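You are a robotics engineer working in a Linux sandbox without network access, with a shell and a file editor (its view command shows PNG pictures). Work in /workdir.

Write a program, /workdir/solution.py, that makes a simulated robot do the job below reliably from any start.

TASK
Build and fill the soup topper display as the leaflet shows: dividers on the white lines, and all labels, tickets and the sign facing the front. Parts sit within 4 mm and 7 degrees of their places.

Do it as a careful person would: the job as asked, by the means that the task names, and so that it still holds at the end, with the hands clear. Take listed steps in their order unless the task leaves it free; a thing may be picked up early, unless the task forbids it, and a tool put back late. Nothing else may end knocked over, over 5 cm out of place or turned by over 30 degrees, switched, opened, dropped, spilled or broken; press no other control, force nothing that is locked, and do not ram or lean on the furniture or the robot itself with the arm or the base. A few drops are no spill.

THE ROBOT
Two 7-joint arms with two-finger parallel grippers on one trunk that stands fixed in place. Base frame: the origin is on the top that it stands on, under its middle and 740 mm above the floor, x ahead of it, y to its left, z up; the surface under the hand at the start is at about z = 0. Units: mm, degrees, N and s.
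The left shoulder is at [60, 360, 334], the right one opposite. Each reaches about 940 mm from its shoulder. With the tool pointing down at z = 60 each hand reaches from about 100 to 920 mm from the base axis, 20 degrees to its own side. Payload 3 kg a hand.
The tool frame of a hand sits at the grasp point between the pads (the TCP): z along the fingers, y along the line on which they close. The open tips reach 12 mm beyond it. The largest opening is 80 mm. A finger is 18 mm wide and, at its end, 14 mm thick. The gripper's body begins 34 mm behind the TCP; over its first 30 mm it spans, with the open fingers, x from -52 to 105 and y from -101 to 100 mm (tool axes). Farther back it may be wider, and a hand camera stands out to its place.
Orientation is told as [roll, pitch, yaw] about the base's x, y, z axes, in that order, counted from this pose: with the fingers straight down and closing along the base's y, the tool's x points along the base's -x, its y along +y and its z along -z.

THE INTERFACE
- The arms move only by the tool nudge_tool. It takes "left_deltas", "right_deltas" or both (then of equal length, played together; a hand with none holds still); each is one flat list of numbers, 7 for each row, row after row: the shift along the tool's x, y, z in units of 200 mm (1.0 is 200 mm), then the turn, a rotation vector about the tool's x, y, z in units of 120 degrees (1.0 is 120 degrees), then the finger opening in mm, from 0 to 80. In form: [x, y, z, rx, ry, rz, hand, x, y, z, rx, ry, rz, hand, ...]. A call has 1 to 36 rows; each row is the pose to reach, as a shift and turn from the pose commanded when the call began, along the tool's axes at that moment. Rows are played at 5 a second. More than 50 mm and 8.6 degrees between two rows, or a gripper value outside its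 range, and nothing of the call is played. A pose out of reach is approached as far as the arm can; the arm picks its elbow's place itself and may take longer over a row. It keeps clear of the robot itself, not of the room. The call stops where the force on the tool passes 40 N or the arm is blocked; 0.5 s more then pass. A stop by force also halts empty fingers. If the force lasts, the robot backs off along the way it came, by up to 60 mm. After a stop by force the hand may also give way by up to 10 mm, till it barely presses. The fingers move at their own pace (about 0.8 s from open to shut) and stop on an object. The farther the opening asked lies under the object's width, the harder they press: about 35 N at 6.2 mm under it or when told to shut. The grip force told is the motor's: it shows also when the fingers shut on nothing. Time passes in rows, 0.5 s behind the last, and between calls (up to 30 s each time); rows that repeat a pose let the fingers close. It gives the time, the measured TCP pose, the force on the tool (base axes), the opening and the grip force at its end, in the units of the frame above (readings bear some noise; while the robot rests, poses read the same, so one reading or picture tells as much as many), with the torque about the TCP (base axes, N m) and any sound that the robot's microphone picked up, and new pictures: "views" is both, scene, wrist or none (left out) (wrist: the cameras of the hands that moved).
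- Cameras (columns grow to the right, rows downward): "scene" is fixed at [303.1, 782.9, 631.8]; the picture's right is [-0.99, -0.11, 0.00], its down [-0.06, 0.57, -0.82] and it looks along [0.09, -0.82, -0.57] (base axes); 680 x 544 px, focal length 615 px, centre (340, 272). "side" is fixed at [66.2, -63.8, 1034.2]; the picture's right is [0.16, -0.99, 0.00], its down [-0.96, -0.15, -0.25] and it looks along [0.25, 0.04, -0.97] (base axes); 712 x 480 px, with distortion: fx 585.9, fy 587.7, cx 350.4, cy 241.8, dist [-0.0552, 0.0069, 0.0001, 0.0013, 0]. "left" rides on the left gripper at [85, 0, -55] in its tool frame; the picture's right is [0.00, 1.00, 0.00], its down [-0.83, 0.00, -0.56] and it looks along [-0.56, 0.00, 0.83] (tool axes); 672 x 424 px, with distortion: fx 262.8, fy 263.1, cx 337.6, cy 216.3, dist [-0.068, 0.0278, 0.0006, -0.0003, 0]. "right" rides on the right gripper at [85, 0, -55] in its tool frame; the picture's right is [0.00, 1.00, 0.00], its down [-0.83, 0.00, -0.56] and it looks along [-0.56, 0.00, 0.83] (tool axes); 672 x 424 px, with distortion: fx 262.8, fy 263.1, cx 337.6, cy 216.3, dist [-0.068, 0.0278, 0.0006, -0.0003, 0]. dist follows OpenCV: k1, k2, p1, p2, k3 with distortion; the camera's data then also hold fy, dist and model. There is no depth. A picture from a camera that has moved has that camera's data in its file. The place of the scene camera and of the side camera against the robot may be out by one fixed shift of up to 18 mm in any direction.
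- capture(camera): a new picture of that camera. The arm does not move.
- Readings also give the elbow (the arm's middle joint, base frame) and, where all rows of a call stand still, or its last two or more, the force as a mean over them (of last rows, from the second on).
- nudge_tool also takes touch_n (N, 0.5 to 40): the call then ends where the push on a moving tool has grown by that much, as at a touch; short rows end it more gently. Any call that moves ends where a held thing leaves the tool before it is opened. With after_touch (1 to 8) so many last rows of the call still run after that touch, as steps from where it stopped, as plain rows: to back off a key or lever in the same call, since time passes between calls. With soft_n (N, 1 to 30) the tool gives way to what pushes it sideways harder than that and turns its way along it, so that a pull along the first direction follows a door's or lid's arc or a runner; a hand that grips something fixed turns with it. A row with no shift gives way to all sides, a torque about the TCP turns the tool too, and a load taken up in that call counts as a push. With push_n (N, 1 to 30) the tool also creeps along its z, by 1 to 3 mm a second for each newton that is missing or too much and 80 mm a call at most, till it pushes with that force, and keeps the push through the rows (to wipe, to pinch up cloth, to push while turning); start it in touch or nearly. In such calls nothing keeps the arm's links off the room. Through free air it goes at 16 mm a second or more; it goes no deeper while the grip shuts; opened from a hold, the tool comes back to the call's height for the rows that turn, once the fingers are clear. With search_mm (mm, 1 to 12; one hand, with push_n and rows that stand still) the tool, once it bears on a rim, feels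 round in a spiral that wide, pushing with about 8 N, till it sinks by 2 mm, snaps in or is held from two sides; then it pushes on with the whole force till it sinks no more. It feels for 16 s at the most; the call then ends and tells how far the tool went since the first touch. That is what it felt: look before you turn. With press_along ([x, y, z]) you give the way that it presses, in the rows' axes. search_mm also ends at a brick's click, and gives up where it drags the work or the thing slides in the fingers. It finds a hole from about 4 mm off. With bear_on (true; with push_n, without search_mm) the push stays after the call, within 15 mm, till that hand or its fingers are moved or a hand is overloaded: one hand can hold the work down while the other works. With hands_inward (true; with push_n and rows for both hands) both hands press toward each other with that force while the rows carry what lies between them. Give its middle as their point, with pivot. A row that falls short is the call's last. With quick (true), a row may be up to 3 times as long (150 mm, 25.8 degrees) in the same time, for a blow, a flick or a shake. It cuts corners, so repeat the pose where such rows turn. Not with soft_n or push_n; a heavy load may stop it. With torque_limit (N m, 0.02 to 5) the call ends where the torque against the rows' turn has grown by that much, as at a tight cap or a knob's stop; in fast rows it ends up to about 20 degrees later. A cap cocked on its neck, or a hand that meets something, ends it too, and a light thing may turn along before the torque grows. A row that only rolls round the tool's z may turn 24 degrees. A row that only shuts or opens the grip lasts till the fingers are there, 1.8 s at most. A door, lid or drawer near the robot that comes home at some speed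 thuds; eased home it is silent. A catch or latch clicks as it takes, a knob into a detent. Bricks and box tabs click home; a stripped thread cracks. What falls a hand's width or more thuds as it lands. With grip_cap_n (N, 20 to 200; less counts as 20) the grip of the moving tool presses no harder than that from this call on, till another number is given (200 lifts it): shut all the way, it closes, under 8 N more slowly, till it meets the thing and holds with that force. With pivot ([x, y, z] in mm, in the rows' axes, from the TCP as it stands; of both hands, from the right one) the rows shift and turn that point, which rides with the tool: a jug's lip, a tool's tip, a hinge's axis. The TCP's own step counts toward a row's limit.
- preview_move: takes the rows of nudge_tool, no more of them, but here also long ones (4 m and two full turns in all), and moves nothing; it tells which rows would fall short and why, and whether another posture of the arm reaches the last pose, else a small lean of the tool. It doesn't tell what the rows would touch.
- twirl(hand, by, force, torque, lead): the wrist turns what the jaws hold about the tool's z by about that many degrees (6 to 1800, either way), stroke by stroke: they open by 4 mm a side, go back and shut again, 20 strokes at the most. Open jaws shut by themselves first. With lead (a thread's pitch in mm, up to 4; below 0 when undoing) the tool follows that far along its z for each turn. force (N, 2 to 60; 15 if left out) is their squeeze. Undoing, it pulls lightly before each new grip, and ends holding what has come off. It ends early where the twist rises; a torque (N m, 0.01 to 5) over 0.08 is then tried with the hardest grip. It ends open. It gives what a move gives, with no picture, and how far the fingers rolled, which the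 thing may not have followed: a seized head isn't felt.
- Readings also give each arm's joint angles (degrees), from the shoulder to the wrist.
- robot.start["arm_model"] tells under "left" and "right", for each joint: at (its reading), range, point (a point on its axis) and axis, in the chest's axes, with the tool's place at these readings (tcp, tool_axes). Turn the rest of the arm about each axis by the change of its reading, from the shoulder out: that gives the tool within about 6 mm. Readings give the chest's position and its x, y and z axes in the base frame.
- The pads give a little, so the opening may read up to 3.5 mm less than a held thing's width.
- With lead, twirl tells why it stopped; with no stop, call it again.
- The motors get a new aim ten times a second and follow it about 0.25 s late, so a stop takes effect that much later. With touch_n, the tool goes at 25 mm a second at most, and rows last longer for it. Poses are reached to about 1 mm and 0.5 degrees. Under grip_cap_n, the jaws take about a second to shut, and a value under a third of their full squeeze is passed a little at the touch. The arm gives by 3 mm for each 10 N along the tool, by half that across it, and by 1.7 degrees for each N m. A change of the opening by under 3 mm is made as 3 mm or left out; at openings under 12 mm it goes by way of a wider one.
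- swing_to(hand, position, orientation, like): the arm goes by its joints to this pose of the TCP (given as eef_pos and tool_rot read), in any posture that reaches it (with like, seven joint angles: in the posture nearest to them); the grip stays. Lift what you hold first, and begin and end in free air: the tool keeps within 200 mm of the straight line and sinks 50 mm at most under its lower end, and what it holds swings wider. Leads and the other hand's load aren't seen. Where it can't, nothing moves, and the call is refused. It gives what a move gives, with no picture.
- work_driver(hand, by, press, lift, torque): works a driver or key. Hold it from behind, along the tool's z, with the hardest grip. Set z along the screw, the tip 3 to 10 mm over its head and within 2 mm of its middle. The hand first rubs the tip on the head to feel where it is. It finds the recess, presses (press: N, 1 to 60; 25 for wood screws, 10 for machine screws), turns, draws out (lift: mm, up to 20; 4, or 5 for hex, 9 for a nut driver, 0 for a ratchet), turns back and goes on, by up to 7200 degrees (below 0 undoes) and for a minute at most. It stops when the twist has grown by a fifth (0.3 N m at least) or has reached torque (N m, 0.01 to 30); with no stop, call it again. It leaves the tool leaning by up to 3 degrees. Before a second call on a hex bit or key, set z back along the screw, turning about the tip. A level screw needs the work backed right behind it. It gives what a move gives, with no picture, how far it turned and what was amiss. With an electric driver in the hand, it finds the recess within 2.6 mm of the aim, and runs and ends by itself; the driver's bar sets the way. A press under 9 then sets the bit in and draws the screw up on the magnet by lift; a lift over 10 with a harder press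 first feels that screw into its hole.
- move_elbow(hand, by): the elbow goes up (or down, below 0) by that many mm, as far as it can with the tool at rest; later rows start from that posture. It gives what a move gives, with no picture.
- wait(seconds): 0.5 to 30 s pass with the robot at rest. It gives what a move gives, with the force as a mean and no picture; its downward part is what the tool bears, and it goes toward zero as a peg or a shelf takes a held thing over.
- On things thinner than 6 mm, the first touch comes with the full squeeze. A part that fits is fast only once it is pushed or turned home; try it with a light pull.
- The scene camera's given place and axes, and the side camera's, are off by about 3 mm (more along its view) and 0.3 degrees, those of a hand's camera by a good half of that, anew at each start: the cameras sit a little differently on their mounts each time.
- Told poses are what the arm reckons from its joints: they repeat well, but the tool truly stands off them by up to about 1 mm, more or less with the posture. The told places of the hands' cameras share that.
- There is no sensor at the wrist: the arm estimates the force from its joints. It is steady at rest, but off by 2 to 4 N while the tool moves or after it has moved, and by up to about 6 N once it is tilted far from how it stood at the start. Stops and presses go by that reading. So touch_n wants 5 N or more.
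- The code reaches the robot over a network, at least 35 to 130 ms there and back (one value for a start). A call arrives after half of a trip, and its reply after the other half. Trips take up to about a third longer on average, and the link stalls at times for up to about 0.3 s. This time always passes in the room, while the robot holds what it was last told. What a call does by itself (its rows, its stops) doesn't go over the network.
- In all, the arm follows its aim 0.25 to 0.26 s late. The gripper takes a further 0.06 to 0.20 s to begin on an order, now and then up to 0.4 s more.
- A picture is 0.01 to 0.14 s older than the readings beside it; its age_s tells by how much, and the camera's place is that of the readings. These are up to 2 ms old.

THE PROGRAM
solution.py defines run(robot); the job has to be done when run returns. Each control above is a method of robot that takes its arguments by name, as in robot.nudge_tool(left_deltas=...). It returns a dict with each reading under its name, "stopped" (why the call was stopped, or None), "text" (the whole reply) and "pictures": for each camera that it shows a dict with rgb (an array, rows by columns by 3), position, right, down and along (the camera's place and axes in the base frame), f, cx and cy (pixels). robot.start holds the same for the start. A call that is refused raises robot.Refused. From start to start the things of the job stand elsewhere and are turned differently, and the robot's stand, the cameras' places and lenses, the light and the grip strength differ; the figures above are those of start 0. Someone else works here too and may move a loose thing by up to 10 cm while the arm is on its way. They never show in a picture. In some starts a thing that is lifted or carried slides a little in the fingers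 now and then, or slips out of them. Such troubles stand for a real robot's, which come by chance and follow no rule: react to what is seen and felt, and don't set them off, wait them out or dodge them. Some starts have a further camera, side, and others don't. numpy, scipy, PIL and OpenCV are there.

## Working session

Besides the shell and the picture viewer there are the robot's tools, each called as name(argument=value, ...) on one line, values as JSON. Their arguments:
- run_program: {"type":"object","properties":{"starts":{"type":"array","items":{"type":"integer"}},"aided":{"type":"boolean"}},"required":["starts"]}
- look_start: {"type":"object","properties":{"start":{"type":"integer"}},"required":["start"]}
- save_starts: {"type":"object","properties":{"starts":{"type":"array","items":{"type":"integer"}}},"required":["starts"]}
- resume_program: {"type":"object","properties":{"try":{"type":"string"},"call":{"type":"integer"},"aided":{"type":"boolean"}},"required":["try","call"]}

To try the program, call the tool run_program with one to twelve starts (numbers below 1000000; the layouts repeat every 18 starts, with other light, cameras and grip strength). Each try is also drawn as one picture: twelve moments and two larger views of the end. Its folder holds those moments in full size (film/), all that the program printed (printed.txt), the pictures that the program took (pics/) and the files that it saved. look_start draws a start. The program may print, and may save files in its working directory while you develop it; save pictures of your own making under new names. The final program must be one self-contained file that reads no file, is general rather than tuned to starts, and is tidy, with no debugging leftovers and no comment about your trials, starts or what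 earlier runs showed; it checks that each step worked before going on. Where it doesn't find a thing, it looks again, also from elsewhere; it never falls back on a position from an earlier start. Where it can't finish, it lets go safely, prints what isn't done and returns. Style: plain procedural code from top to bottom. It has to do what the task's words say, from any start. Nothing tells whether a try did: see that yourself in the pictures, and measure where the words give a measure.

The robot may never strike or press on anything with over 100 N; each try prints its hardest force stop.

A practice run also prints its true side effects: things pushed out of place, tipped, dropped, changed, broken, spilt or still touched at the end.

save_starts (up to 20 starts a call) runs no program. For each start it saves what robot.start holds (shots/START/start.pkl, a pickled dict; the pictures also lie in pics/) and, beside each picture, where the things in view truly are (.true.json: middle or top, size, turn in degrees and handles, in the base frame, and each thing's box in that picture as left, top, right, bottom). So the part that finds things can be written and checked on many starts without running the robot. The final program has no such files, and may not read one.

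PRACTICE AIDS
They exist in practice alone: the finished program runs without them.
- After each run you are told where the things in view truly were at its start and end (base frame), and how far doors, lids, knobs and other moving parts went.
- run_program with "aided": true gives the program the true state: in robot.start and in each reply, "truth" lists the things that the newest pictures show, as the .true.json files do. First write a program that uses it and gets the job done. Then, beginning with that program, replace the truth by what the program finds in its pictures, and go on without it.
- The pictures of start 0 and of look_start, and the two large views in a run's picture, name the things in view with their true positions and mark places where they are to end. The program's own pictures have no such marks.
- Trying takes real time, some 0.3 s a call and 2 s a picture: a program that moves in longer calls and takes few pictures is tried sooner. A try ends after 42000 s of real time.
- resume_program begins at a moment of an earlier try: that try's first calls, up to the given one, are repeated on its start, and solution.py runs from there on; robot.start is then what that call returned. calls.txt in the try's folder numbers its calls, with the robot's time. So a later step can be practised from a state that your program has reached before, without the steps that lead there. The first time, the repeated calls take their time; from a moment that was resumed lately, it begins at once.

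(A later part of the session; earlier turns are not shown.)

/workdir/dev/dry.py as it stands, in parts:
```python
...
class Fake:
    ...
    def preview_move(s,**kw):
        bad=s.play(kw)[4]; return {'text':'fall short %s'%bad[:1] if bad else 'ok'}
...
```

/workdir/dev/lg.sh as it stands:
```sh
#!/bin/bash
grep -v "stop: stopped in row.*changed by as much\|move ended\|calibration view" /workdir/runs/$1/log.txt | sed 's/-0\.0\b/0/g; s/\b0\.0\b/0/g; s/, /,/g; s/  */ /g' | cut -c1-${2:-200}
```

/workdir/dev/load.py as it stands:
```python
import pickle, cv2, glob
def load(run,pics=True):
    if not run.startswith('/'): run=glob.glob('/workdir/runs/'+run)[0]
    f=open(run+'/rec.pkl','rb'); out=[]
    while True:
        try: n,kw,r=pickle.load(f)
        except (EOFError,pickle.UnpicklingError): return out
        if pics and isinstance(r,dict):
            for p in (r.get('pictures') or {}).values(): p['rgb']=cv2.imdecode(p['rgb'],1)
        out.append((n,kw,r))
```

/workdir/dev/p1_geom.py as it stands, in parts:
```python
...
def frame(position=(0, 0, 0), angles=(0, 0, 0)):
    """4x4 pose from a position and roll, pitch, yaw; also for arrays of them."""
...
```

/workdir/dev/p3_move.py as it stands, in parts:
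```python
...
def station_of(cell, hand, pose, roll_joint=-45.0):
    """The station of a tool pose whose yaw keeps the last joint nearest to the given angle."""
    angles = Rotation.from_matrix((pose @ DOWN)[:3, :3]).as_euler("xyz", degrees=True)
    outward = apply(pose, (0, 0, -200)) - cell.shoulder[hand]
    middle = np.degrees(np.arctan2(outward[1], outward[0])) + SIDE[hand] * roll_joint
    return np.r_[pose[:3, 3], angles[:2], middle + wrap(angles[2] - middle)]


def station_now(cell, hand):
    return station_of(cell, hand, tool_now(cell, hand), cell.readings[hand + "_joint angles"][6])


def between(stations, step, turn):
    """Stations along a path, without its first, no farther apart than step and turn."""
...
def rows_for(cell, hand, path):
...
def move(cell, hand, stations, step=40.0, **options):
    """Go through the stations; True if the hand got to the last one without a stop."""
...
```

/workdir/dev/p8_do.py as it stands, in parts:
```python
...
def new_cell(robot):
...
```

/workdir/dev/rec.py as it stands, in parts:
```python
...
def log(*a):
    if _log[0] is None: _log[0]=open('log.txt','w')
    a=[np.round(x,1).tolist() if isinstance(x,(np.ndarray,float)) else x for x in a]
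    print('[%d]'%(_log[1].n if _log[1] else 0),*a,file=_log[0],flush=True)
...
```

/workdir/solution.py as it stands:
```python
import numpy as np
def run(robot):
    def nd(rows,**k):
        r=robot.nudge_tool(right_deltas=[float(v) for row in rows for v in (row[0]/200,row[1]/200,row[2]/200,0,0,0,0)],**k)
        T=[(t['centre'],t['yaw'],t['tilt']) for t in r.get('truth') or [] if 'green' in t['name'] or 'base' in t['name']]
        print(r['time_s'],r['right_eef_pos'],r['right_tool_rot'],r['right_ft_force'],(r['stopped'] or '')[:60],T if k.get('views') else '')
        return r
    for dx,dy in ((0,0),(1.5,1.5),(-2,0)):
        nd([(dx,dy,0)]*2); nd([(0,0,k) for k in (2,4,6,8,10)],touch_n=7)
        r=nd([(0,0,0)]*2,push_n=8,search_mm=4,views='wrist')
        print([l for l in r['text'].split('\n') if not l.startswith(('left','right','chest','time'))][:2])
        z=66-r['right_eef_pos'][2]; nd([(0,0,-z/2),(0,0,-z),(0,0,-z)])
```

resume_program(try="012_start16", call=150, aided=true)

```text
start 16: the program ran to its end; ended at 304 s after 12 calls; force stops 1, the hardest at 40 N; side effects: top salt ticket is still touched; picture: runs/013_start16/film.png
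truly, at the start (base frame, mm): lane divider middle [372.0, 312.0, 29.0], turned -80.0 degrees; lane divider middle [379.0, 271.0, 29.0], turned -80.0 degrees; lane divider middle [386.0, 229.0, 29.0], turned -80.0 degrees; lane divider middle [393.0, 188.0, 29.0], turned -80.0 degrees; header sign middle [481.0, 267.0, 83.0], turned -80.0 degrees; herb salt carton middle [529.0, -196.0, 31.0], turned -57.0 degrees; herb salt carton middle [205.0, -215.0, 31.0], turned 159.0 degrees; green price ticket middle [286.0, 233.0, 30.0], turned -80.0 degrees; crouton carton middle [510.0, -402.0, 46.0], turned 176.0 degrees; crouton carton middle [250.0, -98.0, 46.0], turned 12.0 degrees; yellow price ticket middle [275.0, 295.0, 30.0], turned -80.0 degrees; chili oil bottle middle [455.0, -258.0, 53.0], turned 129.0 degrees; chili oil bottle middle [221.0, -314.0, 53.0], turned 120.0 degrees; red price ticket middle [297.0, 171.0, 30.0], turned -80.0 degrees; leaflet middle [675.0, 12.0, 133.0], turned -93.0 degrees; parts block middle [382.0, 250.0, 18.0], turned -80.0 degrees
truly, at the end (base frame, mm): lane divider middle [416.0, -115.0, 31.0], turned -90.0 degrees; lane divider middle [416.0, -79.0, 31.0], turned -90.0 degrees; lane divider middle [416.0, -19.0, 31.0], turned -90.0 degrees; lane divider middle [416.0, 28.0, 31.0], turned -90.0 degrees; header sign middle [482.0, 268.0, 83.0], turned -80.0 degrees; herb salt carton middle [529.0, -196.0, 31.0], turned -57.0 degrees; herb salt carton middle [205.0, -215.0, 31.0], turned 159.0 degrees; green price ticket middle [338.0, -97.0, 51.0], turned -90.0 degrees; crouton carton middle [510.0, -402.0, 46.0], turned 176.0 degrees; crouton carton middle [178.0, -63.0, 46.0], turned -90.0 degrees; yellow price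 ticket middle [337.0, -50.0, 32.0], turned -89.0 degrees; chili oil bottle middle [455.0, -258.0, 53.0], turned 129.0 degrees; chili oil bottle middle [221.0, -314.0, 53.0], turned 120.0 degrees; red price ticket middle [297.0, 171.0, 30.0], turned -80.0 degrees; display base middle [416.0, -44.0, 20.0], turned -90.0 degrees; leaflet middle [675.0, 12.0, 133.0], turned -93.0 degrees
265.3 [338.9, -96.7, 66.1] [0.0, 0.3, 90.1] [2.0, -0.4, 0.3]  
266.9 [339.1, -96.6, 57.1] [0.0, 0.2, 90.1] [2.4, 1.4, 3.1]  
285.6 [337.8, -97.9, 47.2] [0.2, 0.4, 91.0] [6.1, -3.6, 4.3]  [([338.0, -98.0, 32.0], -89.0, 0), ([417.0, -44.0, 20.0], -90.0, 0)]
['the right tool went since the first touch: [-1.7, -1.8, -0.1]']
286.8 [336.8, -97.1, 63.8] [0.5, 0.4, 91.1] [2.0, -0.7, -0.9]  
287.9 [335.3, -99.5, 63.6] [0.5, 0.4, 91.1] [2.1, -1.0, -0.8]  
289.5 [335.2, -99.0, 58.1] [0.5, 0.4, 91.1] [1.4, -0.4, 0.5] stopped in row 5 (right hand): the force on the tool changed 
294.7 [337.2, -97.9, 46.9] [0.1, 0.2, 90.5] [3.3, -2.6, 1.5] stopped in row 2 (right hand): the force on the tool passed  [([337.0, -98.0, 32.0], -90.0, 0), ([416.0, -44.0, 20.0], -90.0, 0)]
['the right tool went since the first touch: [2.1, 1.1, -11.1]', 'stops so far: 1, the hardest at 40 N']
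296.0 [337.3, -98.0, 66.4] [0.1, 0.1, 90.6] [2.4, -2.5, -1.4]  
297.0 [337.5, -95.6, 66.0] [0.1, 0.1, 90.5] [2.5, -3.3, -1.1]  
298.7 [337.0, -96.0, 57.2] [0.2, 0.2, 90.6] [2.3, -3.2, 4.7]  
302.6 [337.6, -97.0, 47.0] [0.2, 0.4, 90.1] [3.0, -1.8, 0.9] stopped in row 2 (right hand): it sank and bears again, or i [([338.0, -98.0, 32.0], -90.0, 0), ([416.0, -44.0, 20.0], -90.0, 0)]
['the right tool went since the first touch: [0.6, -0.8, -10.1]', 'stops so far: 1, the hardest at 40 N']
303.9 [338.2, -96.8, 66.0] [0.2, 0.3, 90.1] [3.6, -0.1, -2.9]
```

```bash
cd /workdir; cp dev/sol_012.py solution.py; for s in 0 7 8 9 12; do echo "== $s"; dev/lg.sh 012_start$s 200 | grep "held" | grep -v "green ticket 0.7" | sed 's/ tilt / t/g; s/ERR/E/g' | awk '{k=$3 $4} 1' | cut -c1-170; done | head -90
```

```text
== 0
[37] held divider 0.86 0.87 [0.9,-0.1,0,-0.1,0,0.2] [0.7,0,0.1,-0.1,-0.5,0.2] E [0.4,0.5,0.1] 0.5 t0.2/0 E [0.7,0.5,0] 0.6 t0.6/0
[41] held divider 0.88 0.91 [0.9,-0.1,0,-0.1,0,0.2] [0.7,0,0.1,-0.2,-0.4,0.2] E [0.6,-0.2,0.7] 0 t0.4/1 E [0.9,-0.2,0.6] 0 t0.3/1
[54] stop: stopped in row 5 (right hand): the held thing left the tool; the commanded pose is now the measured one
== 7
[37] held divider 0.87 0.98 [0,-0.3,0,-0.1,0,0] [0,-0.3,-0.2,-0.1,-0.5,0] E [0.7,-0.3,-0.6] 0.4 t0.3/0 E [0.8,-0.3,-0.4] 0.4 t0.4/0
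[52] held divider 0.84 0.86 [0.4,-0.4,0,-0.2,0,0.2] [0.1,-0.4,0.2,-0.3,-0.3,0.1] E [0.5,-0.2,0.8] 0.1 t0.5/1 E [0.8,-0.1,0.5] 0.1 t0.4/1
[68] held divider 0.87 0.96 [0.3,-0.3,0,-0.1,0,0.3] [0.4,-0.3,-0.4,-0.2,-0.4,0.3] E [0.3,-1.0,-0.3] 0.4 t0.2/0 E [0.2,-1.0,0.1] 0.4 t0.6/0
[70] held divider 0.95 0.95 [0,0,0,0,0,0] [-0.1,0,0.1,0,0,0] E [0.3,0,0.4] -0.2 t0.3/1 E [0.4,0,0.3] -0.2 t0.3/1
[100] held divider 0.84 0.94 [0.9,0,0,0,0,-0.2] [1.0,0,-0.3,0,-0.4,-0.1] E [-0.1,0.3,0.3] 0.2 t0.3/0 E [-0.1,0.3,0.6] 0.2 t0.2/0
[102] held divider 0.92 0.91 [0,0,0,0,0,0] [-0.1,0,0.2,-0.1,0,0] E [0.7,0.2,0.7] 0.2 t0.3/1 E [0.8,0.2,0.6] 0.2 t0.4/1
[119] held yellow ticket 0.86 0.86 [-1.0,-0.4,0,-0.1,0,0] [-1.1,-0.4,0.7,-0.2,-1.5,0] E [0.2,0.8,0.5] -0.7 t0.2/0 E [0.2,1.3,-0.2] -0.7 t1.6/0
[134] held crouton carton 0.67 0.74 [-1.5,-0.3,0,0.2,0,-0.1] [-1.0,-0.3,-1.0,0.2,1.4,-0.1] E [2.6,0.2,0.1] 0.2 t0.2/0 E [1.1,0.2,1.1] 0.3 t1.3/0
[136] held crouton carton 0.76 0.75 [0,0,0,0,0,0] [0,0,0,0.1,0,0] E [1.0,0.2,0.3] 0 t0.2/1 E [1.1,0.2,0.3] 0 t0.2/1
[153] held green ticket 0.89 0.89 [0,0,0,-0.1,0,-0.1] [0.5,0,-0.2,-0.1,-0.5,-0.1] E [0.7,0.7,-0.5] 0.1 t0.1/1 E [0.7,0.4,-0.2] 0.1 t0.6/1
[168] held red ticket 0.77 0.77 [-0.5,-0.5,0,-0.1,0,0] [-0.1,-0.5,-0.3,-0.2,-0.4,0] E [0.4,1.2,-0.3] -0.5 t0.3/0 E [0.4,0.9,0.1] -0.5 t0.7/0
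[187] held herb carton 0.73 0.75 [-0.3,0.2,0,-0.1,0,0] [-1.6,0.1,1.0,-0.1,0.7,0.1] E [0.1,-0.3,0.1] 0.1 t0.2/0 E [1.2,-0.4,-0.9] 0 t0.8/0
[206] held crouton carton 0.73 0.84 [-1.6,-0.6,0,0,0,-0.1] [-1.3,-0.6,-0.7,0,1.2,-0.2] E [0.1,2.1,-0.6] 0.3 t0.2/0 E [0.1,1.2,0.2] 0.4 t0.9/0
[208] held crouton carton 0.83 0.83 [0,0,0,0,0,-0.1] [0,0,0,0,0,-0.1] E [-0.3,0.3,0.7] 0 t0.4/1 E [-0.3,0.4,0.7] 0 t0.4/1
[232] held herb carton 0.93 1.00 [-0.1,-0.5,0,-0.1,0,0] [-1.4,-0.5,0.7,-0.3,-1.5,0] E [-0.9,-0.1,0.3] 0.1 t0.2/0 E [-2.0,-0.1,-1.0] 0 t1.6/0
[234] held herb carton 0.96 0.96 [0,0,0,0,0,0] [-0.3,0,0.2,-0.1,-0.3,0] E [-2.0,-0.3,-1.1] -0.1 t0.4/1 E [-2.2,-0.3,-1.4] -0.2 t0.6/1
[250] held crouton carton 0.69 0.79 [-1.5,-0.6,0,0.2,0,0] [-1.3,-0.6,-0.7,0.1,1.4,0] E [2.1,-0.7,0.1] 0.2 t0.2/0 E [1.0,-0.7,0.8] 0.3 t1.4/0
[252] held crouton carton 0.78 0.77 [0,0,0,0,0,0] [-0.1,0,0.1,0,0,0] E [1.0,-0.3,0.7] -0.3 t0.1/2 E [1.1,-0.3,0.7] -0.2 t0.1/2
[267] held crouton carton 0.63 0.74 [-0.9,-0.7,0,0.1,0,-0.1] [-0.8,-0.7,-0.7,0.1,1.4,-0.1] E [2.1,-0.1,0.2] 0 t0.3/0 E [1.1,-0.1,0.9] 0 t1.6/0
[269] held crouton carton 0.73 0.73 [0,0,0,0,0,0] [0,0,0,0,0,0] E [0.5,0.4,1.0] 0 t0.4/2 E [0.5,0.4,1.0] 0 t0.4/2
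[285] held chili bottle 0.63 0.64 [0.1,-0.5,0,0,0,-1.0] [-0.5,-0.6,0.6,-0.1,-0.1,-1.5] E [-0.4,0.1,-0.2] -1.9 t0.3/0 E [-0.1,0.6,-0.8] -1.4 t0.3/0
[287] held chili bottle 0.65 0.65 [0.1,-0.5,0,-0.1,0,-1.0] [-0.4,-0.6,0.5,-0.1,-0.1,-1.5] E [-0.1,0,-0.1] -2.0 t0.2/0 E [0.1,0.4,-0.6] -1.5 t0.2/0
[302] held chili bottle 0.65 0.66 [-0.8,0.1,0,-0.2,0,2.9] [-1.1,0,0.3,-0.4,-0.2,2.5] E [0.2,-0.6,-0.1] -2.0 t0.4/0 E [0.4,-0.2,-0.4] -1.5 t0.6/0
[304] held chili bottle 0.62 0.65 [-0.8,0.1,0,-0.2,0,2.8] [-0.9,0,0.2,-0.4,-0.3,2.4] E [0.4,0.2,0.1] -2.0 t0.1/0 E [0.5,0.6,-0.1] -1.6 t0.2/0
[324] held chili bottle 0.66 0.66 [-0.5,-0.3,0,0,0,-0.1] [-1.1,-0.3,0.6,0,0,-0.9] E [0.1,-0.8,0.2] -2.2 t0.4/0 E [0.3,-0.2,-0.3] -1.4 t0.4/0
[339] held sign 0.79 0.76 [0.9,-0.7,0,-0.3,0,-0.2] [0.5,-0.7,1.5,-0.4,-1.1,-0.2] E [-0.3,-0.7,1.3] 0 t0.4/0 E [-0.4,1.0,0.3] 0 t1.5/0
== 8
[39] held divider 0.71 0.73 [-0.3,-0.6,0,0,0,0] [0.1,-0.6,-1.1,0,-1.0,0] E [1.3,-1.1,0.4] -0.2 t0.1/0 E [1.6,-1.1,1.1] -0.2 t1.2/0
[54] held divider 0.72 0.76 [1.2,0,0,0.2,0,0] [1.6,-0.1,-0.9,0.3,-0.2,0] E [1.7,-0.7,0.1] 0 t0.3/0 E [1.4,-0.7,1.0] -0.1 t0.1/0
[70] held divider 0.79 0.85 [0.6,-0.2,0,0.1,0,0] [1.1,-0.2,-1.0,0.2,-0.2,0] E [0.7,-1.8,0.2] -0.2 t0.3/0 E [0.3,-1.8,1.2] -0.2 t0.5/0
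[106] held divider 0.82 0.84 [0.8,-0.2,0,0.1,0,0.2] [1.4,-0.3,-1.4,0.3,-0.5,0.2] E [0.5,-0.2,0.2] 0.3 t0.2/0 E [0.2,-0.3,1.7] 0.3 t0.4/0
[127] held yellow ticket 0.79 0.82 [-1.9,-0.4,0,-0.1,0,0] [-2.0,-0.4,0.1,-0.2,-0.5,0] E [-0.6,-1.2,-0.2] 0.1 t0.2/0 E [-0.8,-1.2,-0.3] 0.1 t0.5/0
[129] held yellow ticket 0.76 0.77 [-2.0,-0.3,0,0,0,0] [-2.7,-0.3,0.7,0.1,-0.5,0] E [-0.9,-0.6,-0.2] -0.3 t0.1/0 E [-1.8,-0.6,-0.9] -0.3 t0.4/0
[133] held yellow ticket 0.77 0.78 [-2.0,-0.3,0,0,0,0] [-2.6,-0.2,0.4,0.1,-0.3,0] E [-1.2,-1.1,-0.8] -0.3 t0.5/0 E [-1.8,-1.2,-1.3] -0.3 t0.4/0
[137] held yellow ticket 0.77 0.80 [-2.1,-0.3,0,0,0,0] [-2.6,-0.3,0.5,0.1,-0.5,0] E [-1.1,-1.3,0.1] 0 t0.4/0 E [-1.7,-1.3,-0.4] 0 t0.4/0
[141] held yellow ticket 0.78 0.79 [-2.1,-0.3,0,0,0,0] [-2.3,-0.3,0.3,0.1,-0.7,0] E [-1.1,-1.1,-0.1] 0 t0.2/1 E [-1.6,-1.1,-0.4] 0 t0.6/1
[143] held yellow ticket 0.77 0.78 [-2.1,-0.3,0,0,0,0] [-2.8,-0.3,0.7,0,-0.5,0] E [-0.4,-0.9,-0.9] -0.5 t0.4/0 E [-1.3,-0.9,-1.6] -0.5 t0.5/0
[147] held yellow ticket 0.76 0.77 [-2.1,-0.3,0,0,0,0] [-2.1,-0.3,0,0.1,-0.4,-0.1] E [-0.4,-0.6,-0.2] -0.4 t0.2/1 E [-0.4,-0.6,-0.2] -0.4 t0.3/1
[151] held yellow ticket 0.80 0.80 [-2.1,-0.4,0,0,0,0] [-3.3,-0.3,0.8,0.1,0.1,0] E [-0.5,-1.5,-0.5] 0.1 t0.4/1 E [-1.6,-1.6,-1.4] 0.1 t0.4/1
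[173] held crouton carton 0.76 0.83 [-1.0,-0.5,0,0,0,0.1] [-1.5,-0.3,0.2,0,-0.6,0.1] E [-0.7,-0.8,-0.4] 0.2 t0.3/0 E [-1.5,-1.0,-0.7] 0.2 t0.3/0
[175] held crouton carton 0.85 0.88 [0,0,0,0,0,0.1] [-0.2,-0.1,0.1,0,0,0.1] E [-1.9,-0.9,-0.6] 0.1 t0.2/1 E [-2.0,-0.9,-0.7] 0.1 t0.2/1
[209] held green ticket 0.69 0.74 [-1.2,-0.4,0,0.1,0,0] [-2.0,-0.3,0.6,0.3,0.4,0] E [0,-0.5,-0.7] -0.1 t0.5/1 E [-0.7,-0.6,-1.3] -0.1 t0.9/1
[245] held green ticket 0.66 0.73 [-1.6,-0.4,0,0,0,0] [-1.9,-0.4,0.3,0.1,-0.8,0] E [-1.1,-1.0,-0.2] -0.3 t0.2/1 E [-1.6,-1.0,-0.6] -0.3 t0.9/1
[247] held green ticket 0.68 0.75 [0.4,-0.2,0,0,0,0] [-0.9,0,0.7,0,1.6,0] E [-0.5,-0.7,-1.0] -0.3 t0.2/1 E [-1.4,-0.8,-1.8] -0.2 t1.7/1
== 9
[37] held divider 0.85 0.86 [0.7,0,0,-0.2,0,0.1] [0.6,0,0,-0.3,-0.3,0] E [0,-0.5,0.1] 0.1 t0.2/0 E [0.2,-0.5,0.1] 0.1 t0.4/0
[52] held divider 0.85 0.87 [0.7,0.1,0,-0.1,0,0.2] [0.3,0.1,0.3,-0.1,-0.3,0.1] E [-0.3,-0.8,0.7] -0.4 t0.4/0 E [0.1,-0.8,0.4] -0.4 t0.4/0
[81] held divider 0.88 0.89 [0.2,-0.1,0,0,0,-0.3] [0.3,-0.1,-0.2,-0.1,-0.3,-0.3] E [0.2,-0.3,-0.1] 0.4 t0.3/0 E [0.1,-0.3,0.1] 0.4 t0.3/0
[96] held divider 0.87 0.90 [-0.2,0.1,0,0.1,0,-0.1] [0.3,0.1,-1.5,0.2,-0.9,-0.1] E [-0.1,0,0.7] 0.5 t0.2/0 E [-0.4,0,2.2] 0.4 t0.6/0
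[113] held yellow ticket 0.87 0.88 [-0.7,0.1,0,0.1,0,0] [-1.6,0.1,0.5,0.1,1.1,0] E [0,0,0.8] 0 t0.1/0 E [0,0.6,0.3] 0 t1.1/0
[130] held green ticket 0.87 0.92 [0.2,0,0,0,0,0] [2.6,0,-0.5,0.1,-3.7,0] E [0.1,-0.3,-0.4] 0.2 t0.4/5 E [0.1,-1.6,0.4] 0.2 t3.5/5
[134] held green ticket 0.87 0.87 [-0.1,0,0,0,0,0] [-0.3,0,0.4,0,-0.5,0] E [0.5,0.2,-1.1] 0.2 t0.2/4 E [0.5,0.5,-1.5] 0.2 t0.4/4
[149] held red ticket 0.72 0.75 [-1.2,0,0,0,0,0] [0,0,-1.6,0,0,0] E [0.1,0.5,-0.2] -0.1 t0.2/0 E [0.1,-0.7,1.3] -0.1 t0.2/0
[164] held herb carton 0.69 0.82 [-0.9,-0.2,0,0,0,0] [-1.0,-0.2,-0.7,0,1.8,-0.1] E [1.2,-0.7,0.4] 0.4 t0.2/0 E [0.5,-0.7,1.1] 0.5 t1.7/0
[166] held herb carton 0.71 0.75 [0,0,0,0,0,0.1] [0.1,0,0.2,0,-0.6,0.1] E [0.6,-0.7,0.9] -0.1 t0.3/1 E [0.7,-0.7,0.7] -0.1 t0.3/1
[184] held herb carton 0.75 0.75 [0,0.1,0,-0.1,0,0] [-0.2,0.1,-0.7,-0.1,1.4,0] E [1.5,0.3,0.1] 0.4 t0.4/0 E [1.1,0.3,0.8] 0.4 t1.8/0
[200] held crouton carton 0.54 0.66 [-2.0,-0.3,0,0.5,0,0] [-3.9,-0.3,8.5,0.6,-0.7,0] E [2.5,-0.7,-0.2] 0.4 t0.5/1 E [4.7,-0.8,-8.6] 0.4 t0.8/1
[202] held crouton carton 0.68 0.68 [0,0,0,0,0,0] [-0.3,0,0.2,0,0,0] E [4.4,-0.3,-8.9] 0 t0.3/0 E [4.6,-0.3,-9.1] 0 t0.2/0
[217] held crouton carton 0.55 0.68 [-1.8,0,0,0.4,0,0] [-3.3,0,8.1,0.5,-0.5,0] E [3.3,0.2,-0.4] -0.1 t0.3/0 E [5.0,0.1,-8.5] -0.1 t0.7/0
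[219] held crouton carton 0.68 0.68 [0,0,0,0.1,0,0] [0,0,0,0.1,0,0] E [4.8,-0.1,-9.2] -0.1 t0.5/1 E [4.8,-0.1,-9.2] -0.1 t0.5/1
[234] held crouton carton 0.56 0.67 [-1.6,0,0,0.5,0,0] [-2.7,0,8.0,0.6,-0.4,0] E [2.7,-0.8,-0.4] 0.5 t0.5/1 E [4.2,-0.8,-8.4] 0.5 t0.7/1
[236] held crouton carton 0.66 0.66 [0,0,0,0.1,0,0] [0,0,0,0.1,0,0] E [4.8,-0.1,-8.9] 0 t0.1/0 E [4.8,-0.2,-8.8] 0 t0.1/0
[251] held crouton carton 0.57 0.72 [-1.2,-0.1,0,0,0,0] [-1.3,0,-0.2,0.1,1.0,0] E [2.1,-0.9,0.3] 0.2 t0.1/0 E [1.5,-0.9,0.6] 0.2 t0.9/0
[253] held crouton carton 0.74 0.75 [0,0,0,0,0,0] [-0.1,0,0.1,0,0,0] E [1.3,-0.4,0.4] -0.3 t0.3/1 E [1.3,-0.4,0.3] -0.3 t0.2/1
[271] held chili bottle 0.73 0.69 [-0.1,0.1,0,0.1,0,1.0] [-1.1,0.2,0.6,0.2,0.6,1.5] E [0.4,-0.8,-0.2] 0.7 t0.5/1 E [0.7,-1.1,-0.7] 0.2 t0.7/1
[273] held chili bottle 0.74 0.72 [-0.1,0.2,0,0.1,0,0.7] [-0.9,0.2,0.5,0.2,0.4,1.1] E [0.4,-0.5,-0.5] 0.4 t0.2/0 E [0.8,-0.7,-1.0] 0 t0.6/0
[296] held chili bottle 0.62 0.62 [0.7,0,0,0,0,0.2] [0.7,0,0,0,0.1,0] E [0.5,-1.3,0.1] -11.3 t0.4/0 E [0.6,-1.2,0.1] -11.1 t0.4/0
[298] held chili bottle 0.62 0.62 [0.6,0.1,0,0,0,0.1] [0.3,0,0.2,0,-1.3,-2.5] E [1.0,-1.1,0.4] -10.9 t0.1/0 E [2.9,-0.7,0] -9.0 t2.2/0
== 12
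[43] held divider 0.64 0.81 [0.4,0.1,0,-0.2,0,0] [-0.2,0.1,0.3,-0.4,-0.4,0] E [0.4,0.1,-0.1] 0.1 t0.4/0 E [1.1,0.1,-0.1] 0.1 t0.4/0
[58] held divider 0.84 0.95 [0.3,0.2,0,0,0,0.2] [0.4,0.2,-0.2,-0.1,-0.4,0.2] E [0.5,0.4,0] 0.1 t0/0 E [0.6,0.4,0.2] 0.1 t0.4/0
[74] held divider 0.80 0.85 [0.4,0.1,0,0,0,-0.1] [0.4,0.1,-0.2,0,-0.3,-0.1] E [0.8,0.3,0] 0.2 t0.3/0 E [0.8,0.3,0.2] 0.2 t0.5/0
[104] held divider 0.82 0.82 [0.5,0,0,0,0,-0.2] [0.5,0,0,0.1,-0.2,-0.2] E [1.2,0.3,-0.1] 0.4 t0.2/0 E [1.2,0.3,0] 0.4 t0.3/0
[121] held yellow ticket 0.87 0.87 [-0.7,0.1,0,0,0,0] [-1.0,0.1,0.7,0.1,-1.0,0] E [0.5,1.4,0.6] 0.1 t0.4/1 E [0.5,1.9,0] 0.1 t1.0/1
[136] held green ticket 0.87 0.91 [-0.8,0.3,0,0.1,0,0] [-1.6,0.4,0.3,0.2,1.3,0] E [0.5,1.0,0.3] -0.1 t0.3/0 E [0.5,1.5,0] -0.1 t1.2/0
[151] held red ticket 0.79 0.79 [-1.1,0.2,0,0.2,0,0] [-0.3,0.3,-0.3,0.4,-1.3,0] E [0.6,1.7,0.1] 0.2 t0.4/0 E [0.7,1.2,0.3] 0.2 t1.5/0
[153] held red ticket 0.78 0.80 [-1.1,0.3,0,0.2,0,0] [0.8,0.3,-1.9,0.4,-1.0,0] E [0,1.0,0.6] 0.2 t0.4/0 E [0,-0.7,2.5] 0.2 t1.0/0
[169] held herb carton 0.68 0.73 [-0.6,0.3,0,0,0,0] [-1.0,0.3,-0.7,0.1,2.1,-0.1] E [1.5,0.6,-0.3] 0.3 t0.1/0 E [1.2,0.6,0.5] 0.3 t2.2/0
[184] held herb carton 0.71 0.77 [-0.7,0.1,0,0,0,0.1] [0,0,-1.2,-0.1,1.9,0.1] E [2.1,0.3,-0.1] -0.4 t0.4/0 E [0.7,0.3,1.1] -0.5 t2.3/0
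[186] held herb carton 0.74 0.74 [-0.2,0,0,0,0,0] [-0.3,0,0,0,0.2,0] E [0.4,-0.2,0.6] 0 t0.2/2 E [0.4,-0.2,0.7] 0 t0.3/2
[201] held crouton carton 0.61 0.73 [-0.9,0.4,0,-0.1,0,0] [-1.3,0.3,0,-0.2,1.2,0] E [1.4,0.5,-0.1] 0 t0.2/0 E [1.1,0.5,0] 0 t1.0/0
[203] held crouton carton 0.75 0.75 [0,0.1,0,0,0,0] [-0.1,0.1,0.1,0,0,0] E [1.3,-0.3,0.1] 0 t0.4/1 E [1.4,-0.3,0] 0 t0.4/1
[223] held crouton carton 0.47 0.62 [-0.3,0.2,0,0,0,0] [-1.3,0.3,0.5,0.2,0.9,-0.1] E [1.5,0.8,0.1] 0.2 t0.3/0 E [1.8,0.8,-0.7] 0.3 t0.6/0
[225] held crouton carton 0.65 0.66 [-0.1,0,0,0,0,-0.1] [0,0,0,0,0,-0.1] E [1.4,0.2,-1.3] 0 t0.3/1 E [1.3,0.2,-1.2] 0 t0.3/1
[242] held chili bottle 0.54 0.56 [0.6,0.6,0,-0.2,0,-1.3] [0.5,0.4,0.1,-0.3,-0.1,-1.3] E [0.3,0.1,0.5] -1.4 t0.4/0 E [0.4,0.2,0.4] -1.4 t0.5/0
```

```bash
cd /workdir/dev
cat > mk.py <<'E'
import glob,sys
src='\n\n'.join(open(f).read() for f in sorted(glob.glob('/workdir/dev/p[0-9]_*.py')))+'\n\n'+open(sys.argv[1]).read()+'\n\n'+open('/workdir/dev/rec.py').read()
open('/workdir/solution.py','w').write(src); compile(src,'solution.py','exec')
E
cat > e1.py <<'E'
def tool_from(p,z,y):
    T=np.eye(4); z=np.array(z,float); y=np.array(y,float); T[:3,:3]=np.c_[np.cross(y,z),y,z]; T[:3,3]=p; return T
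def run(robot):
    cell=new_cell(robot); s=.5**.5
    W=tool_from((430,0,330),(0,s,s),(0,s,-s))
    def st(h): log(h,*[np.int32(cell.readings[h+k]).tolist() for k in('_eef_pos','_tool_rot','_joint angles','_elbow')],cell.readings['time_s'])
    def prev(h,T,tag):
        t=robot.preview_move(**rows_for(cell,h,between([station_now(cell,h),station_of(cell,h,T@frame((0,0,-60))),station_of(cell,h,T)],400,60)))['text']
        log(tag,t[:210].replace('\n',' '))
    cell.opening={'left':16.,'right':38.}
    for sg in (1,-1):
        A=W@tool_from((-40*sg,-10,19),(0,1,0),(0,0,-sg))
        log('A x axis',A[:3,0]); log(move(cell,'right',[station_of(cell,'right',A)])); st('right')
        for x in (45,35,20,0):
            for p in (0,25):
                prev('left',W@frame((x*sg,0,31),(0,p,0 if sg>0 else 180))@frame(angles=(0,0,180))@DOWN,'div %d x%d p%d'%(sg,x,p))
    # ticket-like: closing axis across the V plane, camera of A away from B
    A=W@tool_from((0,-10,10),(0,1,0),(-1,0,0)); A=A if (A[:3,0]@W[:3,2])<0 else A@frame(angles=(0,0,180))
    log(move(cell,'right',[station_of(cell,'right',A)])); st('right')
    for z in (35,45,55,70):
        for yw in (0,180): prev('left',W@frame((0,0,z),(0,0,yw))@DOWN,'tick z%d yaw%d'%(z,yw))
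    log(move(cell,'right',[np.array([450,-340,420,0,0,0.])])); st('right')
    for stn in ([208,-260,300,0,40,81],[384,-17,300,0,40,-8],[398,55,280,0,40,-40]): move(cell,'right',[np.array(stn,float)]); st('right')
    cell.readings=robot.move_elbow(hand='right',by=60); st('right'); log(cell.readings['text'][-200:])
    move(cell,'right',[np.array([450,-300,420,0,0,0.])]); st('right')
    cell.readings=robot.move_elbow(hand='right',by=60); st('right')
    cell.readings=robot.swing_to(hand='right',position=[450,-300,420],orientation=[0,0,0],like=[10,-10,0,130,0,60,10]); st('right')
E
python3 mk.py e1.py
```

```text
(no output)
```

run_program(starts=[7], aided=true)

```text
start 7: the program ran to its end; ended at 37 s after 37 calls; force stops 0; side effects: none; picture: runs/014_start7/film.png
truly, at the start (base frame, mm): lane divider middle [414.0, 301.0, 29.0], turned -103.0 degrees; lane divider middle [404.0, 260.0, 29.0], turned -103.0 degrees; lane divider middle [395.0, 219.0, 29.0], turned -103.0 degrees; lane divider middle [386.0, 178.0, 29.0], turned -103.0 degrees; header sign middle [497.0, 217.0, 83.0], turned -103.0 degrees; herb salt carton middle [544.0, -177.0, 31.0], turned -97.0 degrees; herb salt carton middle [213.0, -276.0, 31.0], turned 73.0 degrees; green price ticket middle [304.0, 261.0, 30.0], turned -103.0 degrees; crouton carton middle [246.0, -68.0, 46.0], turned -108.0 degrees; crouton carton middle [313.0, -281.0, 46.0], turned 171.0 degrees; yellow price ticket middle [318.0, 323.0, 30.0], turned -103.0 degrees; chili oil bottle middle [460.0, -260.0, 53.0], turned 49.0 degrees; chili oil bottle middle [314.0, -168.0, 53.0], turned -114.0 degrees; red price ticket middle [290.0, 200.0, 30.0], turned -103.0 degrees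; leaflet middle [667.0, 87.0, 133.0], turned -88.0 degrees; parts block middle [400.0, 239.0, 18.0], turned -103.0 degrees
truly, at the end (base frame, mm): lane divider middle [414.0, 301.0, 29.0], turned -103.0 degrees; lane divider middle [404.0, 260.0, 29.0], turned -103.0 degrees; lane divider middle [395.0, 219.0, 29.0], turned -103.0 degrees; lane divider middle [386.0, 178.0, 29.0], turned -103.0 degrees; header sign middle [497.0, 217.0, 83.0], turned -103.0 degrees; herb salt carton middle [544.0, -177.0, 31.0], turned -97.0 degrees; herb salt carton middle [213.0, -276.0, 31.0], turned 73.0 degrees; green price ticket middle [304.0, 261.0, 30.0], turned -103.0 degrees; crouton carton middle [246.0, -68.0, 46.0], turned -108.0 degrees; crouton carton middle [313.0, -281.0, 46.0], turned 171.0 degrees; yellow price ticket middle [318.0, 323.0, 30.0], turned -103.0 degrees; chili oil bottle middle [460.0, -260.0, 53.0], turned 49.0 degrees; chili oil bottle middle [314.0, -168.0, 53.0], turned -114.0 degrees; red price ticket middle [290.0, 200.0, 30.0], turned -103.0 degrees; leaflet middle [667.0, 87.0, 133.0], turned -88.0 degrees; parts block middle [400.0, 239.0, 18.0], turned -103.0 degrees
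```

```bash
cd /workdir; dev/lg.sh 014_start7 230 | sed 's/(1 is at the shoulder)//'
```

```text
[0] A x axis [1.0,0,0]
[2] True
[2] right [389,6,350] [-45,0,179] [101,-38,-58,151,2,18,-142] [162,-505,608] 6.5
[3] div 1 x45 p0 left hand would fall short: row 4,5 (row 4: joint 7 at its end ; short by 9.0 mm and 43.0 degrees; another posture of the arm reaches the last pose)
[4] div 1 x45 p25 left hand would fall short: row 4,5 (row 4: joint 7 at its end ; short by 6.0 mm and 39.0 degrees; another posture of the arm reaches the last pose)
[5] div 1 x35 p0 left hand would fall short: row 4,5 (row 4: joint 7 at its end ; short by 7.0 mm and 43.0 degrees; another posture of the arm reaches the last pose)
[6] div 1 x35 p25 left hand would fall short: row 4,5 (row 4: joint 7 at its end ; short by 7.0 mm and 37.0 degrees; another posture of the arm reaches the last pose)
[7] div 1 x20 p0 left hand would fall short: row 4,5 (row 4: joint 7 at its end ; short by 8.0 mm and 43.0 degrees; another posture of the arm reaches the last pose)
[8] div 1 x20 p25 left hand would fall short: row 4,5 (row 4: joint 7 at its end ; short by 6.0 mm and 37.0 degrees; another posture of the arm reaches the last pose)
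[9] div 1 x0 p0 left hand would fall short: row 4,5 (row 4: joint 7 at its end ; short by 9.0 mm and 43.0 degrees; another posture of the arm reaches the last pose)
[10] div 1 x0 p25 left hand would fall short: row 4,5 (row 4: joint 7 at its end ; short by 6.0 mm and 36.0 degrees; another posture of the arm reaches the last pose)
[10] A x axis [-1.0,0,0]
[12] True
[12] right [469,6,350] [45,0,0] [52,-9,-16,134,56,40,-5] [94,-352,659] 14.2
[13] div -1 x45 p0 every row is in reach
[14] div -1 x45 p25 every row is in reach
[15] div -1 x35 p0 every row is in reach
[16] div -1 x35 p25 every row is in reach
[17] div -1 x20 p0 every row is in reach
[18] div -1 x20 p25 every row is in reach
[19] div -1 x0 p0 every row is in reach
[20] div -1 x0 p25 every row is in reach
[21] True
[21] right [430,0,344] [0,-45,90] [67,-16,-27,142,52,33,-91] [86,-393,658] 18.9
[22] tick z35 yaw0 every row is in reach
[23] tick z35 yaw180 left hand would fall short: row 4,5 (row 4: joint 7 at its end ; short by 9.0 mm and 43.0 degrees; another posture of the arm reaches the last pose)
[24] tick z45 yaw0 every row is in reach
[25] tick z45 yaw180 left hand would fall short: row 4,5 (row 4: joint 7 at its end ; short by 9.0 mm and 42.0 degrees; another posture of the arm reaches the last pose)
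[26] tick z55 yaw0 every row is in reach
[27] tick z55 yaw180 left hand would fall short: row 4,5 (row 4: joint 7 at its end ; short by 8.0 mm and 42.0 degrees; another posture of the arm reaches the last pose)
[28] tick z70 yaw0 every row is in reach
[29] tick z70 yaw180 left hand would fall short: row 4,5 (row 4: joint 7 at its end ; short by 8.0 mm and 41.0 degrees; another posture of the arm reaches the last pose)
[30] True
[30] right [449,-340,421] [0,0,0] [3,-30,0,135,0,75,3] [-31,-367,648] 23.3
[31] right [207,-261,300] [0,40,81] [35,-47,18,163,-9,95,-35] [-100,-442,606] 26.8
[32] right [385,-17,300] [0,39,-8] [17,6,18,116,24,88,37] [159,-301,639] 29.9
[33] right [397,54,280] [0,40,-39] [19,6,19,121,41,67,57] [156,-294,639] 31.8
[34] text: right hand out of reach,approached as far as the arm can: row 1
[34] right [397,54,280] [0,40,-39] [19,6,19,121,41,67,57] [156,-294,639] 32.7
[34] 
right_elbow: [156.1,-294.6,639.0]
right hand out of reach,approached as far as the arm can: row 1
chest position: [-0.1,0,334.0]
chest axes: [[1.0,0,0],[0,1.0,0],[0,0,1.0]]
[35] right [448,-299,421] [0,0,0] [7,-30,1,135,0,74,8] [-27,-370,649] 35.5
[36] text: right hand out of reach,approached as far as the arm can: row 1
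[36] right [449,-299,421] [0,0,0] [7,-30,1,135,0,74,8] [-26,-370,648] 36.4
[37] right [450,-300,420] [0,0,0] [7,-29,1,135,0,74,8] [-26,-370,648] 37.2
[37] cpu 0.1
```

```bash
cd /workdir/dev; cat > ikdata.py <<'E'
import pickle,numpy as np,glob,os
from load import load
D=[]
for run in sorted(os.listdir('/workdir/runs')):
    if not os.path.exists(f'/workdir/runs/{run}/rec.pkl') or run[:3]<'008': continue
    R=load(run,False); prev=R[0][2]; m=prev['arm_model']
    for n,kw,r in R[1:]:
        if isinstance(r,dict) and 'left_eef_pos' in r:
            if n=='nudge_tool' and not r['stopped']:
                h='left' if 'left_deltas' in kw else 'right'
                D.append(dict(run=run,h=h,m=m[h],rows=np.reshape(kw[h+'_deltas'],(-1,7)),p0=prev[h+'_eef_pos']+prev[h+'_tool_rot'],q0=prev[h+'_joint angles'],q1=r[h+'_joint angles'],e0=prev[h+'_elbow'],e1=r[h+'_elbow'],dt=r['time_s']-prev['time_s'],touch='touch_n' in kw))
            prev=r
pickle.dump(D,open('ik.pkl','wb')); print(len(D))
S=[d for d in D if np.abs(d['rows'][:,:6]).max()<0.002]
S.sort(key=lambda d:-np.abs(np.subtract(d['q1'],d['q0'])).max())
for d in S[:200:9]: print(d['h'],len(d['rows']),np.int32(d['q0']).tolist(),np.round(np.subtract(d['q1'],d['q0']),1).tolist(),np.int32(d['e0']),np.int32(np.subtract(d['e1'],d['e0'])))
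E
python3 ikdata.py
```

```text
1983
right 3 [42, 1, -24, 159, 1, 19, -123] [-0.1, 0.0, 0.2, 0.1, 1.4, -0.2, -1.2] [ 144 -330  648] [0 0 0]
right 3 [60, 53, 16, 81, -21, 57, -16] [0.1, 0.3, 0.1, -0.7, 0.2, 0.8, -0.2] [190 -88 459] [ 0  1 -1]
right 3 [33, 26, 15, 134, -15, 22, 62] [0.5, -0.1, -0.5, 0.2, -0.5, -0.5, 0.6] [ 224 -224  582] [-1  1  0]
right 3 [55, 19, -10, 132, 8, 28, 38] [0.3, 0.0, -0.2, 0.3, -0.5, -0.5, 0.4] [ 176 -217  603] [0 0 1]
right 3 [51, 47, 12, 94, -14, 40, 85] [-0.4, -0.1, 0.3, 0.4, 0.3, -0.3, -0.4] [ 223 -123  490] [ 0 -1  0]
left 3 [56, 20, -12, 128, 24, 47, 25] [0.0, 0.1, 0.0, 0.0, -0.3, -0.2, -0.1] [179 215 601] [ 0 -1  0]
right 3 [27, 20, 10, 137, -11, 22, 48] [0.1, 0.2, -0.1, 0.0, -0.1, -0.2, 0.1] [ 220 -258  600] [0 0 0]
right 3 [15, 16, 26, 148, -36, 29, -14] [-0.1, -0.1, 0.0, 0.2, 0.0, -0.1, 0.0] [ 206 -281  615] [0 0 0]
right 3 [53, 53, 13, 82, -14, 45, 84] [0.0, -0.1, 0.0, 0.0, 0.0, 0.0, 0.0] [ 225 -106  457] [0 0 0]
right 3 [60, 40, 1, 106, -2, 33, 76] [-0.1, 0.0, 0.0, 0.0, 0.0, 0.0, 0.0] [ 189 -126  521] [0 0 0]
right 3 [34, 20, 4, 138, -4, 20, 42] [0.0, 0.0, 0.1, 0.1, 0.1, -0.1, 0.0] [ 211 -248  600] [0 0 0]
right 3 [4, 29, 43, 123, -32, 38, 7] [0.1, -0.1, -0.1, 0.0, -0.1, 0.0, 0.0] [ 264 -288  579] [0 0 0]
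right 3 [56, 20, -3, 144, 4, 15, -41] [0.0, 0.0, 0.0, 0.0, 0.0, 0.0, 0.1] [ 167 -206  602] [0 0 0]
right 3 [14, 0, 17, 168, 0, 11, -85] [0.0, -0.1, 0.0, 0.0, 0.1, 0.1, -0.1] [ 128 -316  650] [0 0 0]
right 3 [-10, 4, 25, 170, 26, 43, 5] [0.0, -0.1, 0.0, 0.0, 0.0, 0.1, 0.0] [ 162 -343  644] [0 0 0]
left 3 [32, 11, -16, 166, 56, 4, -19] [0.0, 0.0, 0.1, 0.0, 0.0, 0.0, 0.0] [192 303 627] [0 0 0]
left 3 [72, 32, -20, 124, 24, 26, 33] [-0.1, 0.0, 0.0, 0.0, 0.0, 0.0, 0.0] [158 143 558] [0 0 0]
left 3 [-34, 14, 26, 162, -53, 7, 31] [0.0, 0.0, 0.0, 0.0, 0.0, 0.0, 0.0] [204 415 621] [0 0 0]
right 3 [-129, -26, 122, 139, 64, 47, 35] [0.0, 0.0, 0.0, 0.0, 0.0, 0.0, 0.0] [ 227 -266  598] [0 0 0]
right 3 [67, 59, 8, 69, -8, 51, 0] [0.0, 0.0, 0.0, 0.0, 0.0, 0.0, 0.0] [169 -65 425] [0 0 0]
right 3 [45, 24, -2, 137, 5, 19, 38] [0.0, 0.0, 0.0, 0.0, 0.0, 0.0, 0.0] [ 203 -216  588] [0 0 0]
right 3 [59, 50, 9, 86, -9, 43, 85] [0.0, 0.0, 0.0, 0.0, 0.0, 0.0, 0.0] [201 -99 471] [0 0 0]
right 3 [59, 24, -3, 135, 4, 19, -37] [0.0, 0.0, 0.0, 0.0, 0.0, 0.0, 0.0] [ 166 -184  588] [0 0 0]
```

```bash
cd /workdir/dev; cat > ikfit.py <<'E'
import pickle,numpy as np,sys
from scipy.spatial.transform import Rotation as Rot
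D=pickle.load(open('ik.pkl','rb'))
D=[d for d in D if np.abs(np.subtract(d['q1'],d['q0'])).max()>20 and not d['touch']]
seen=set(); U=[]
for d in D:
    k=tuple(np.int32(np.r_[d['q0'],d['q1']]/6))
    if k not in seen: seen.add(k); U.append(d)
D=U[::3]
def rod(a,t):
    K=np.array([[0,-a[2],a[1]],[a[2],0,-a[0]],[-a[1],a[0],0]]); return np.eye(3)+np.sin(t)*K+(1-np.cos(t))*K@K
def fk(m,q):
    R=np.eye(3);t=np.zeros(3);ax=[];pt=[]
    for a,p,d in zip(m['A'],m['P'],np.radians(np.subtract(q,m['at']))):
        ax.append(R@a); pt.append(R@p+t); M=rod(a,d); t=t+R@(p-M@p); R=R@M
    return R@m['T'],R@m['tcp']+t,np.array(ax),np.array(pt)
for d in D:
    m=d['m']; m['A']=np.array(m['axis']); m['P']=np.array(m['point']); m['T']=np.array(m['tool_axes']).T
def sim(d,f):
    m=d['m']; q=np.array(d['q0'],float); R0,p0,_,_=fk(m,q); lo,hi=np.array(m['range']).T
    for row in d['rows']:
        Rg=R0@Rot.from_rotvec(row[3:6]*120,degrees=True).as_matrix(); pg=p0+R0@row[:3]*200
        for it in range(2):
            R,p,ax,pt=fk(m,q); e=np.r_[(pg-p)/1000,Rot.from_matrix(Rg@R.T).as_rotvec()]
            J=np.c_[np.cross(ax,(p-pt)/1000),ax].T; P=np.linalg.pinv(J); dq=P@e
            if it==0 and np.linalg.norm(dq)>.01: dq=dq+(np.eye(7)-P@J)@f(np.radians(q),ax,pt,m,np.linalg.norm(dq),d)
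            q=np.clip(q+np.degrees(dq),lo,hi)
    return np.linalg.norm(fk(m,q)[3][3]-fk(m,d['q1'])[3][3])
def rep(n,f):
    E=np.array([sim(d,f) for d in D]); print(n,np.round(np.percentile(E,[50,75,90,100])),flush=True)
print(len(D))
rep('minnorm',lambda *a:np.zeros(7))
for k in (.03,.1,.3):
    rep('at %g'%k,lambda q,ax,pt,m,s,d:k*(np.radians(m['at'])-q))
    rep('mid %g'%k,lambda q,ax,pt,m,s,d:k*(np.radians(np.mean(m['range'],1))-q))
    rep('q0 %g'%k,lambda q,ax,pt,m,s,d:k*(np.radians(d['q0'])-q))
    rep('home %g'%k,lambda q,ax,pt,m,s,d:k*(np.radians([0,0,0,120,0,60,0])-q))
E
timeout 550 python3 ikfit.py
```

```text
196
minnorm [  2.   3.   7. 553.]
at 0.03 [ 11.  36.  85. 386.]
mid 0.03 [ 10.  28.  92. 387.]
q0 0.03 [  2.   3.   9. 527.]
home 0.03 [ 10.  35.  91. 383.]
at 0.1 [ 23.  67. 145. 277.]
mid 0.1 [ 22.  56. 151. 273.]
q0 0.1 [  2.   5.  13. 472.]
home 0.1 [ 21.  60. 150. 268.]
at 0.3 [ 33.  78. 152. 271.]
mid 0.3 [ 31.  71. 174. 297.]
q0 0.3 [  4.   9.  24. 429.]
home 0.3 [ 29.  76. 165. 282.]
```

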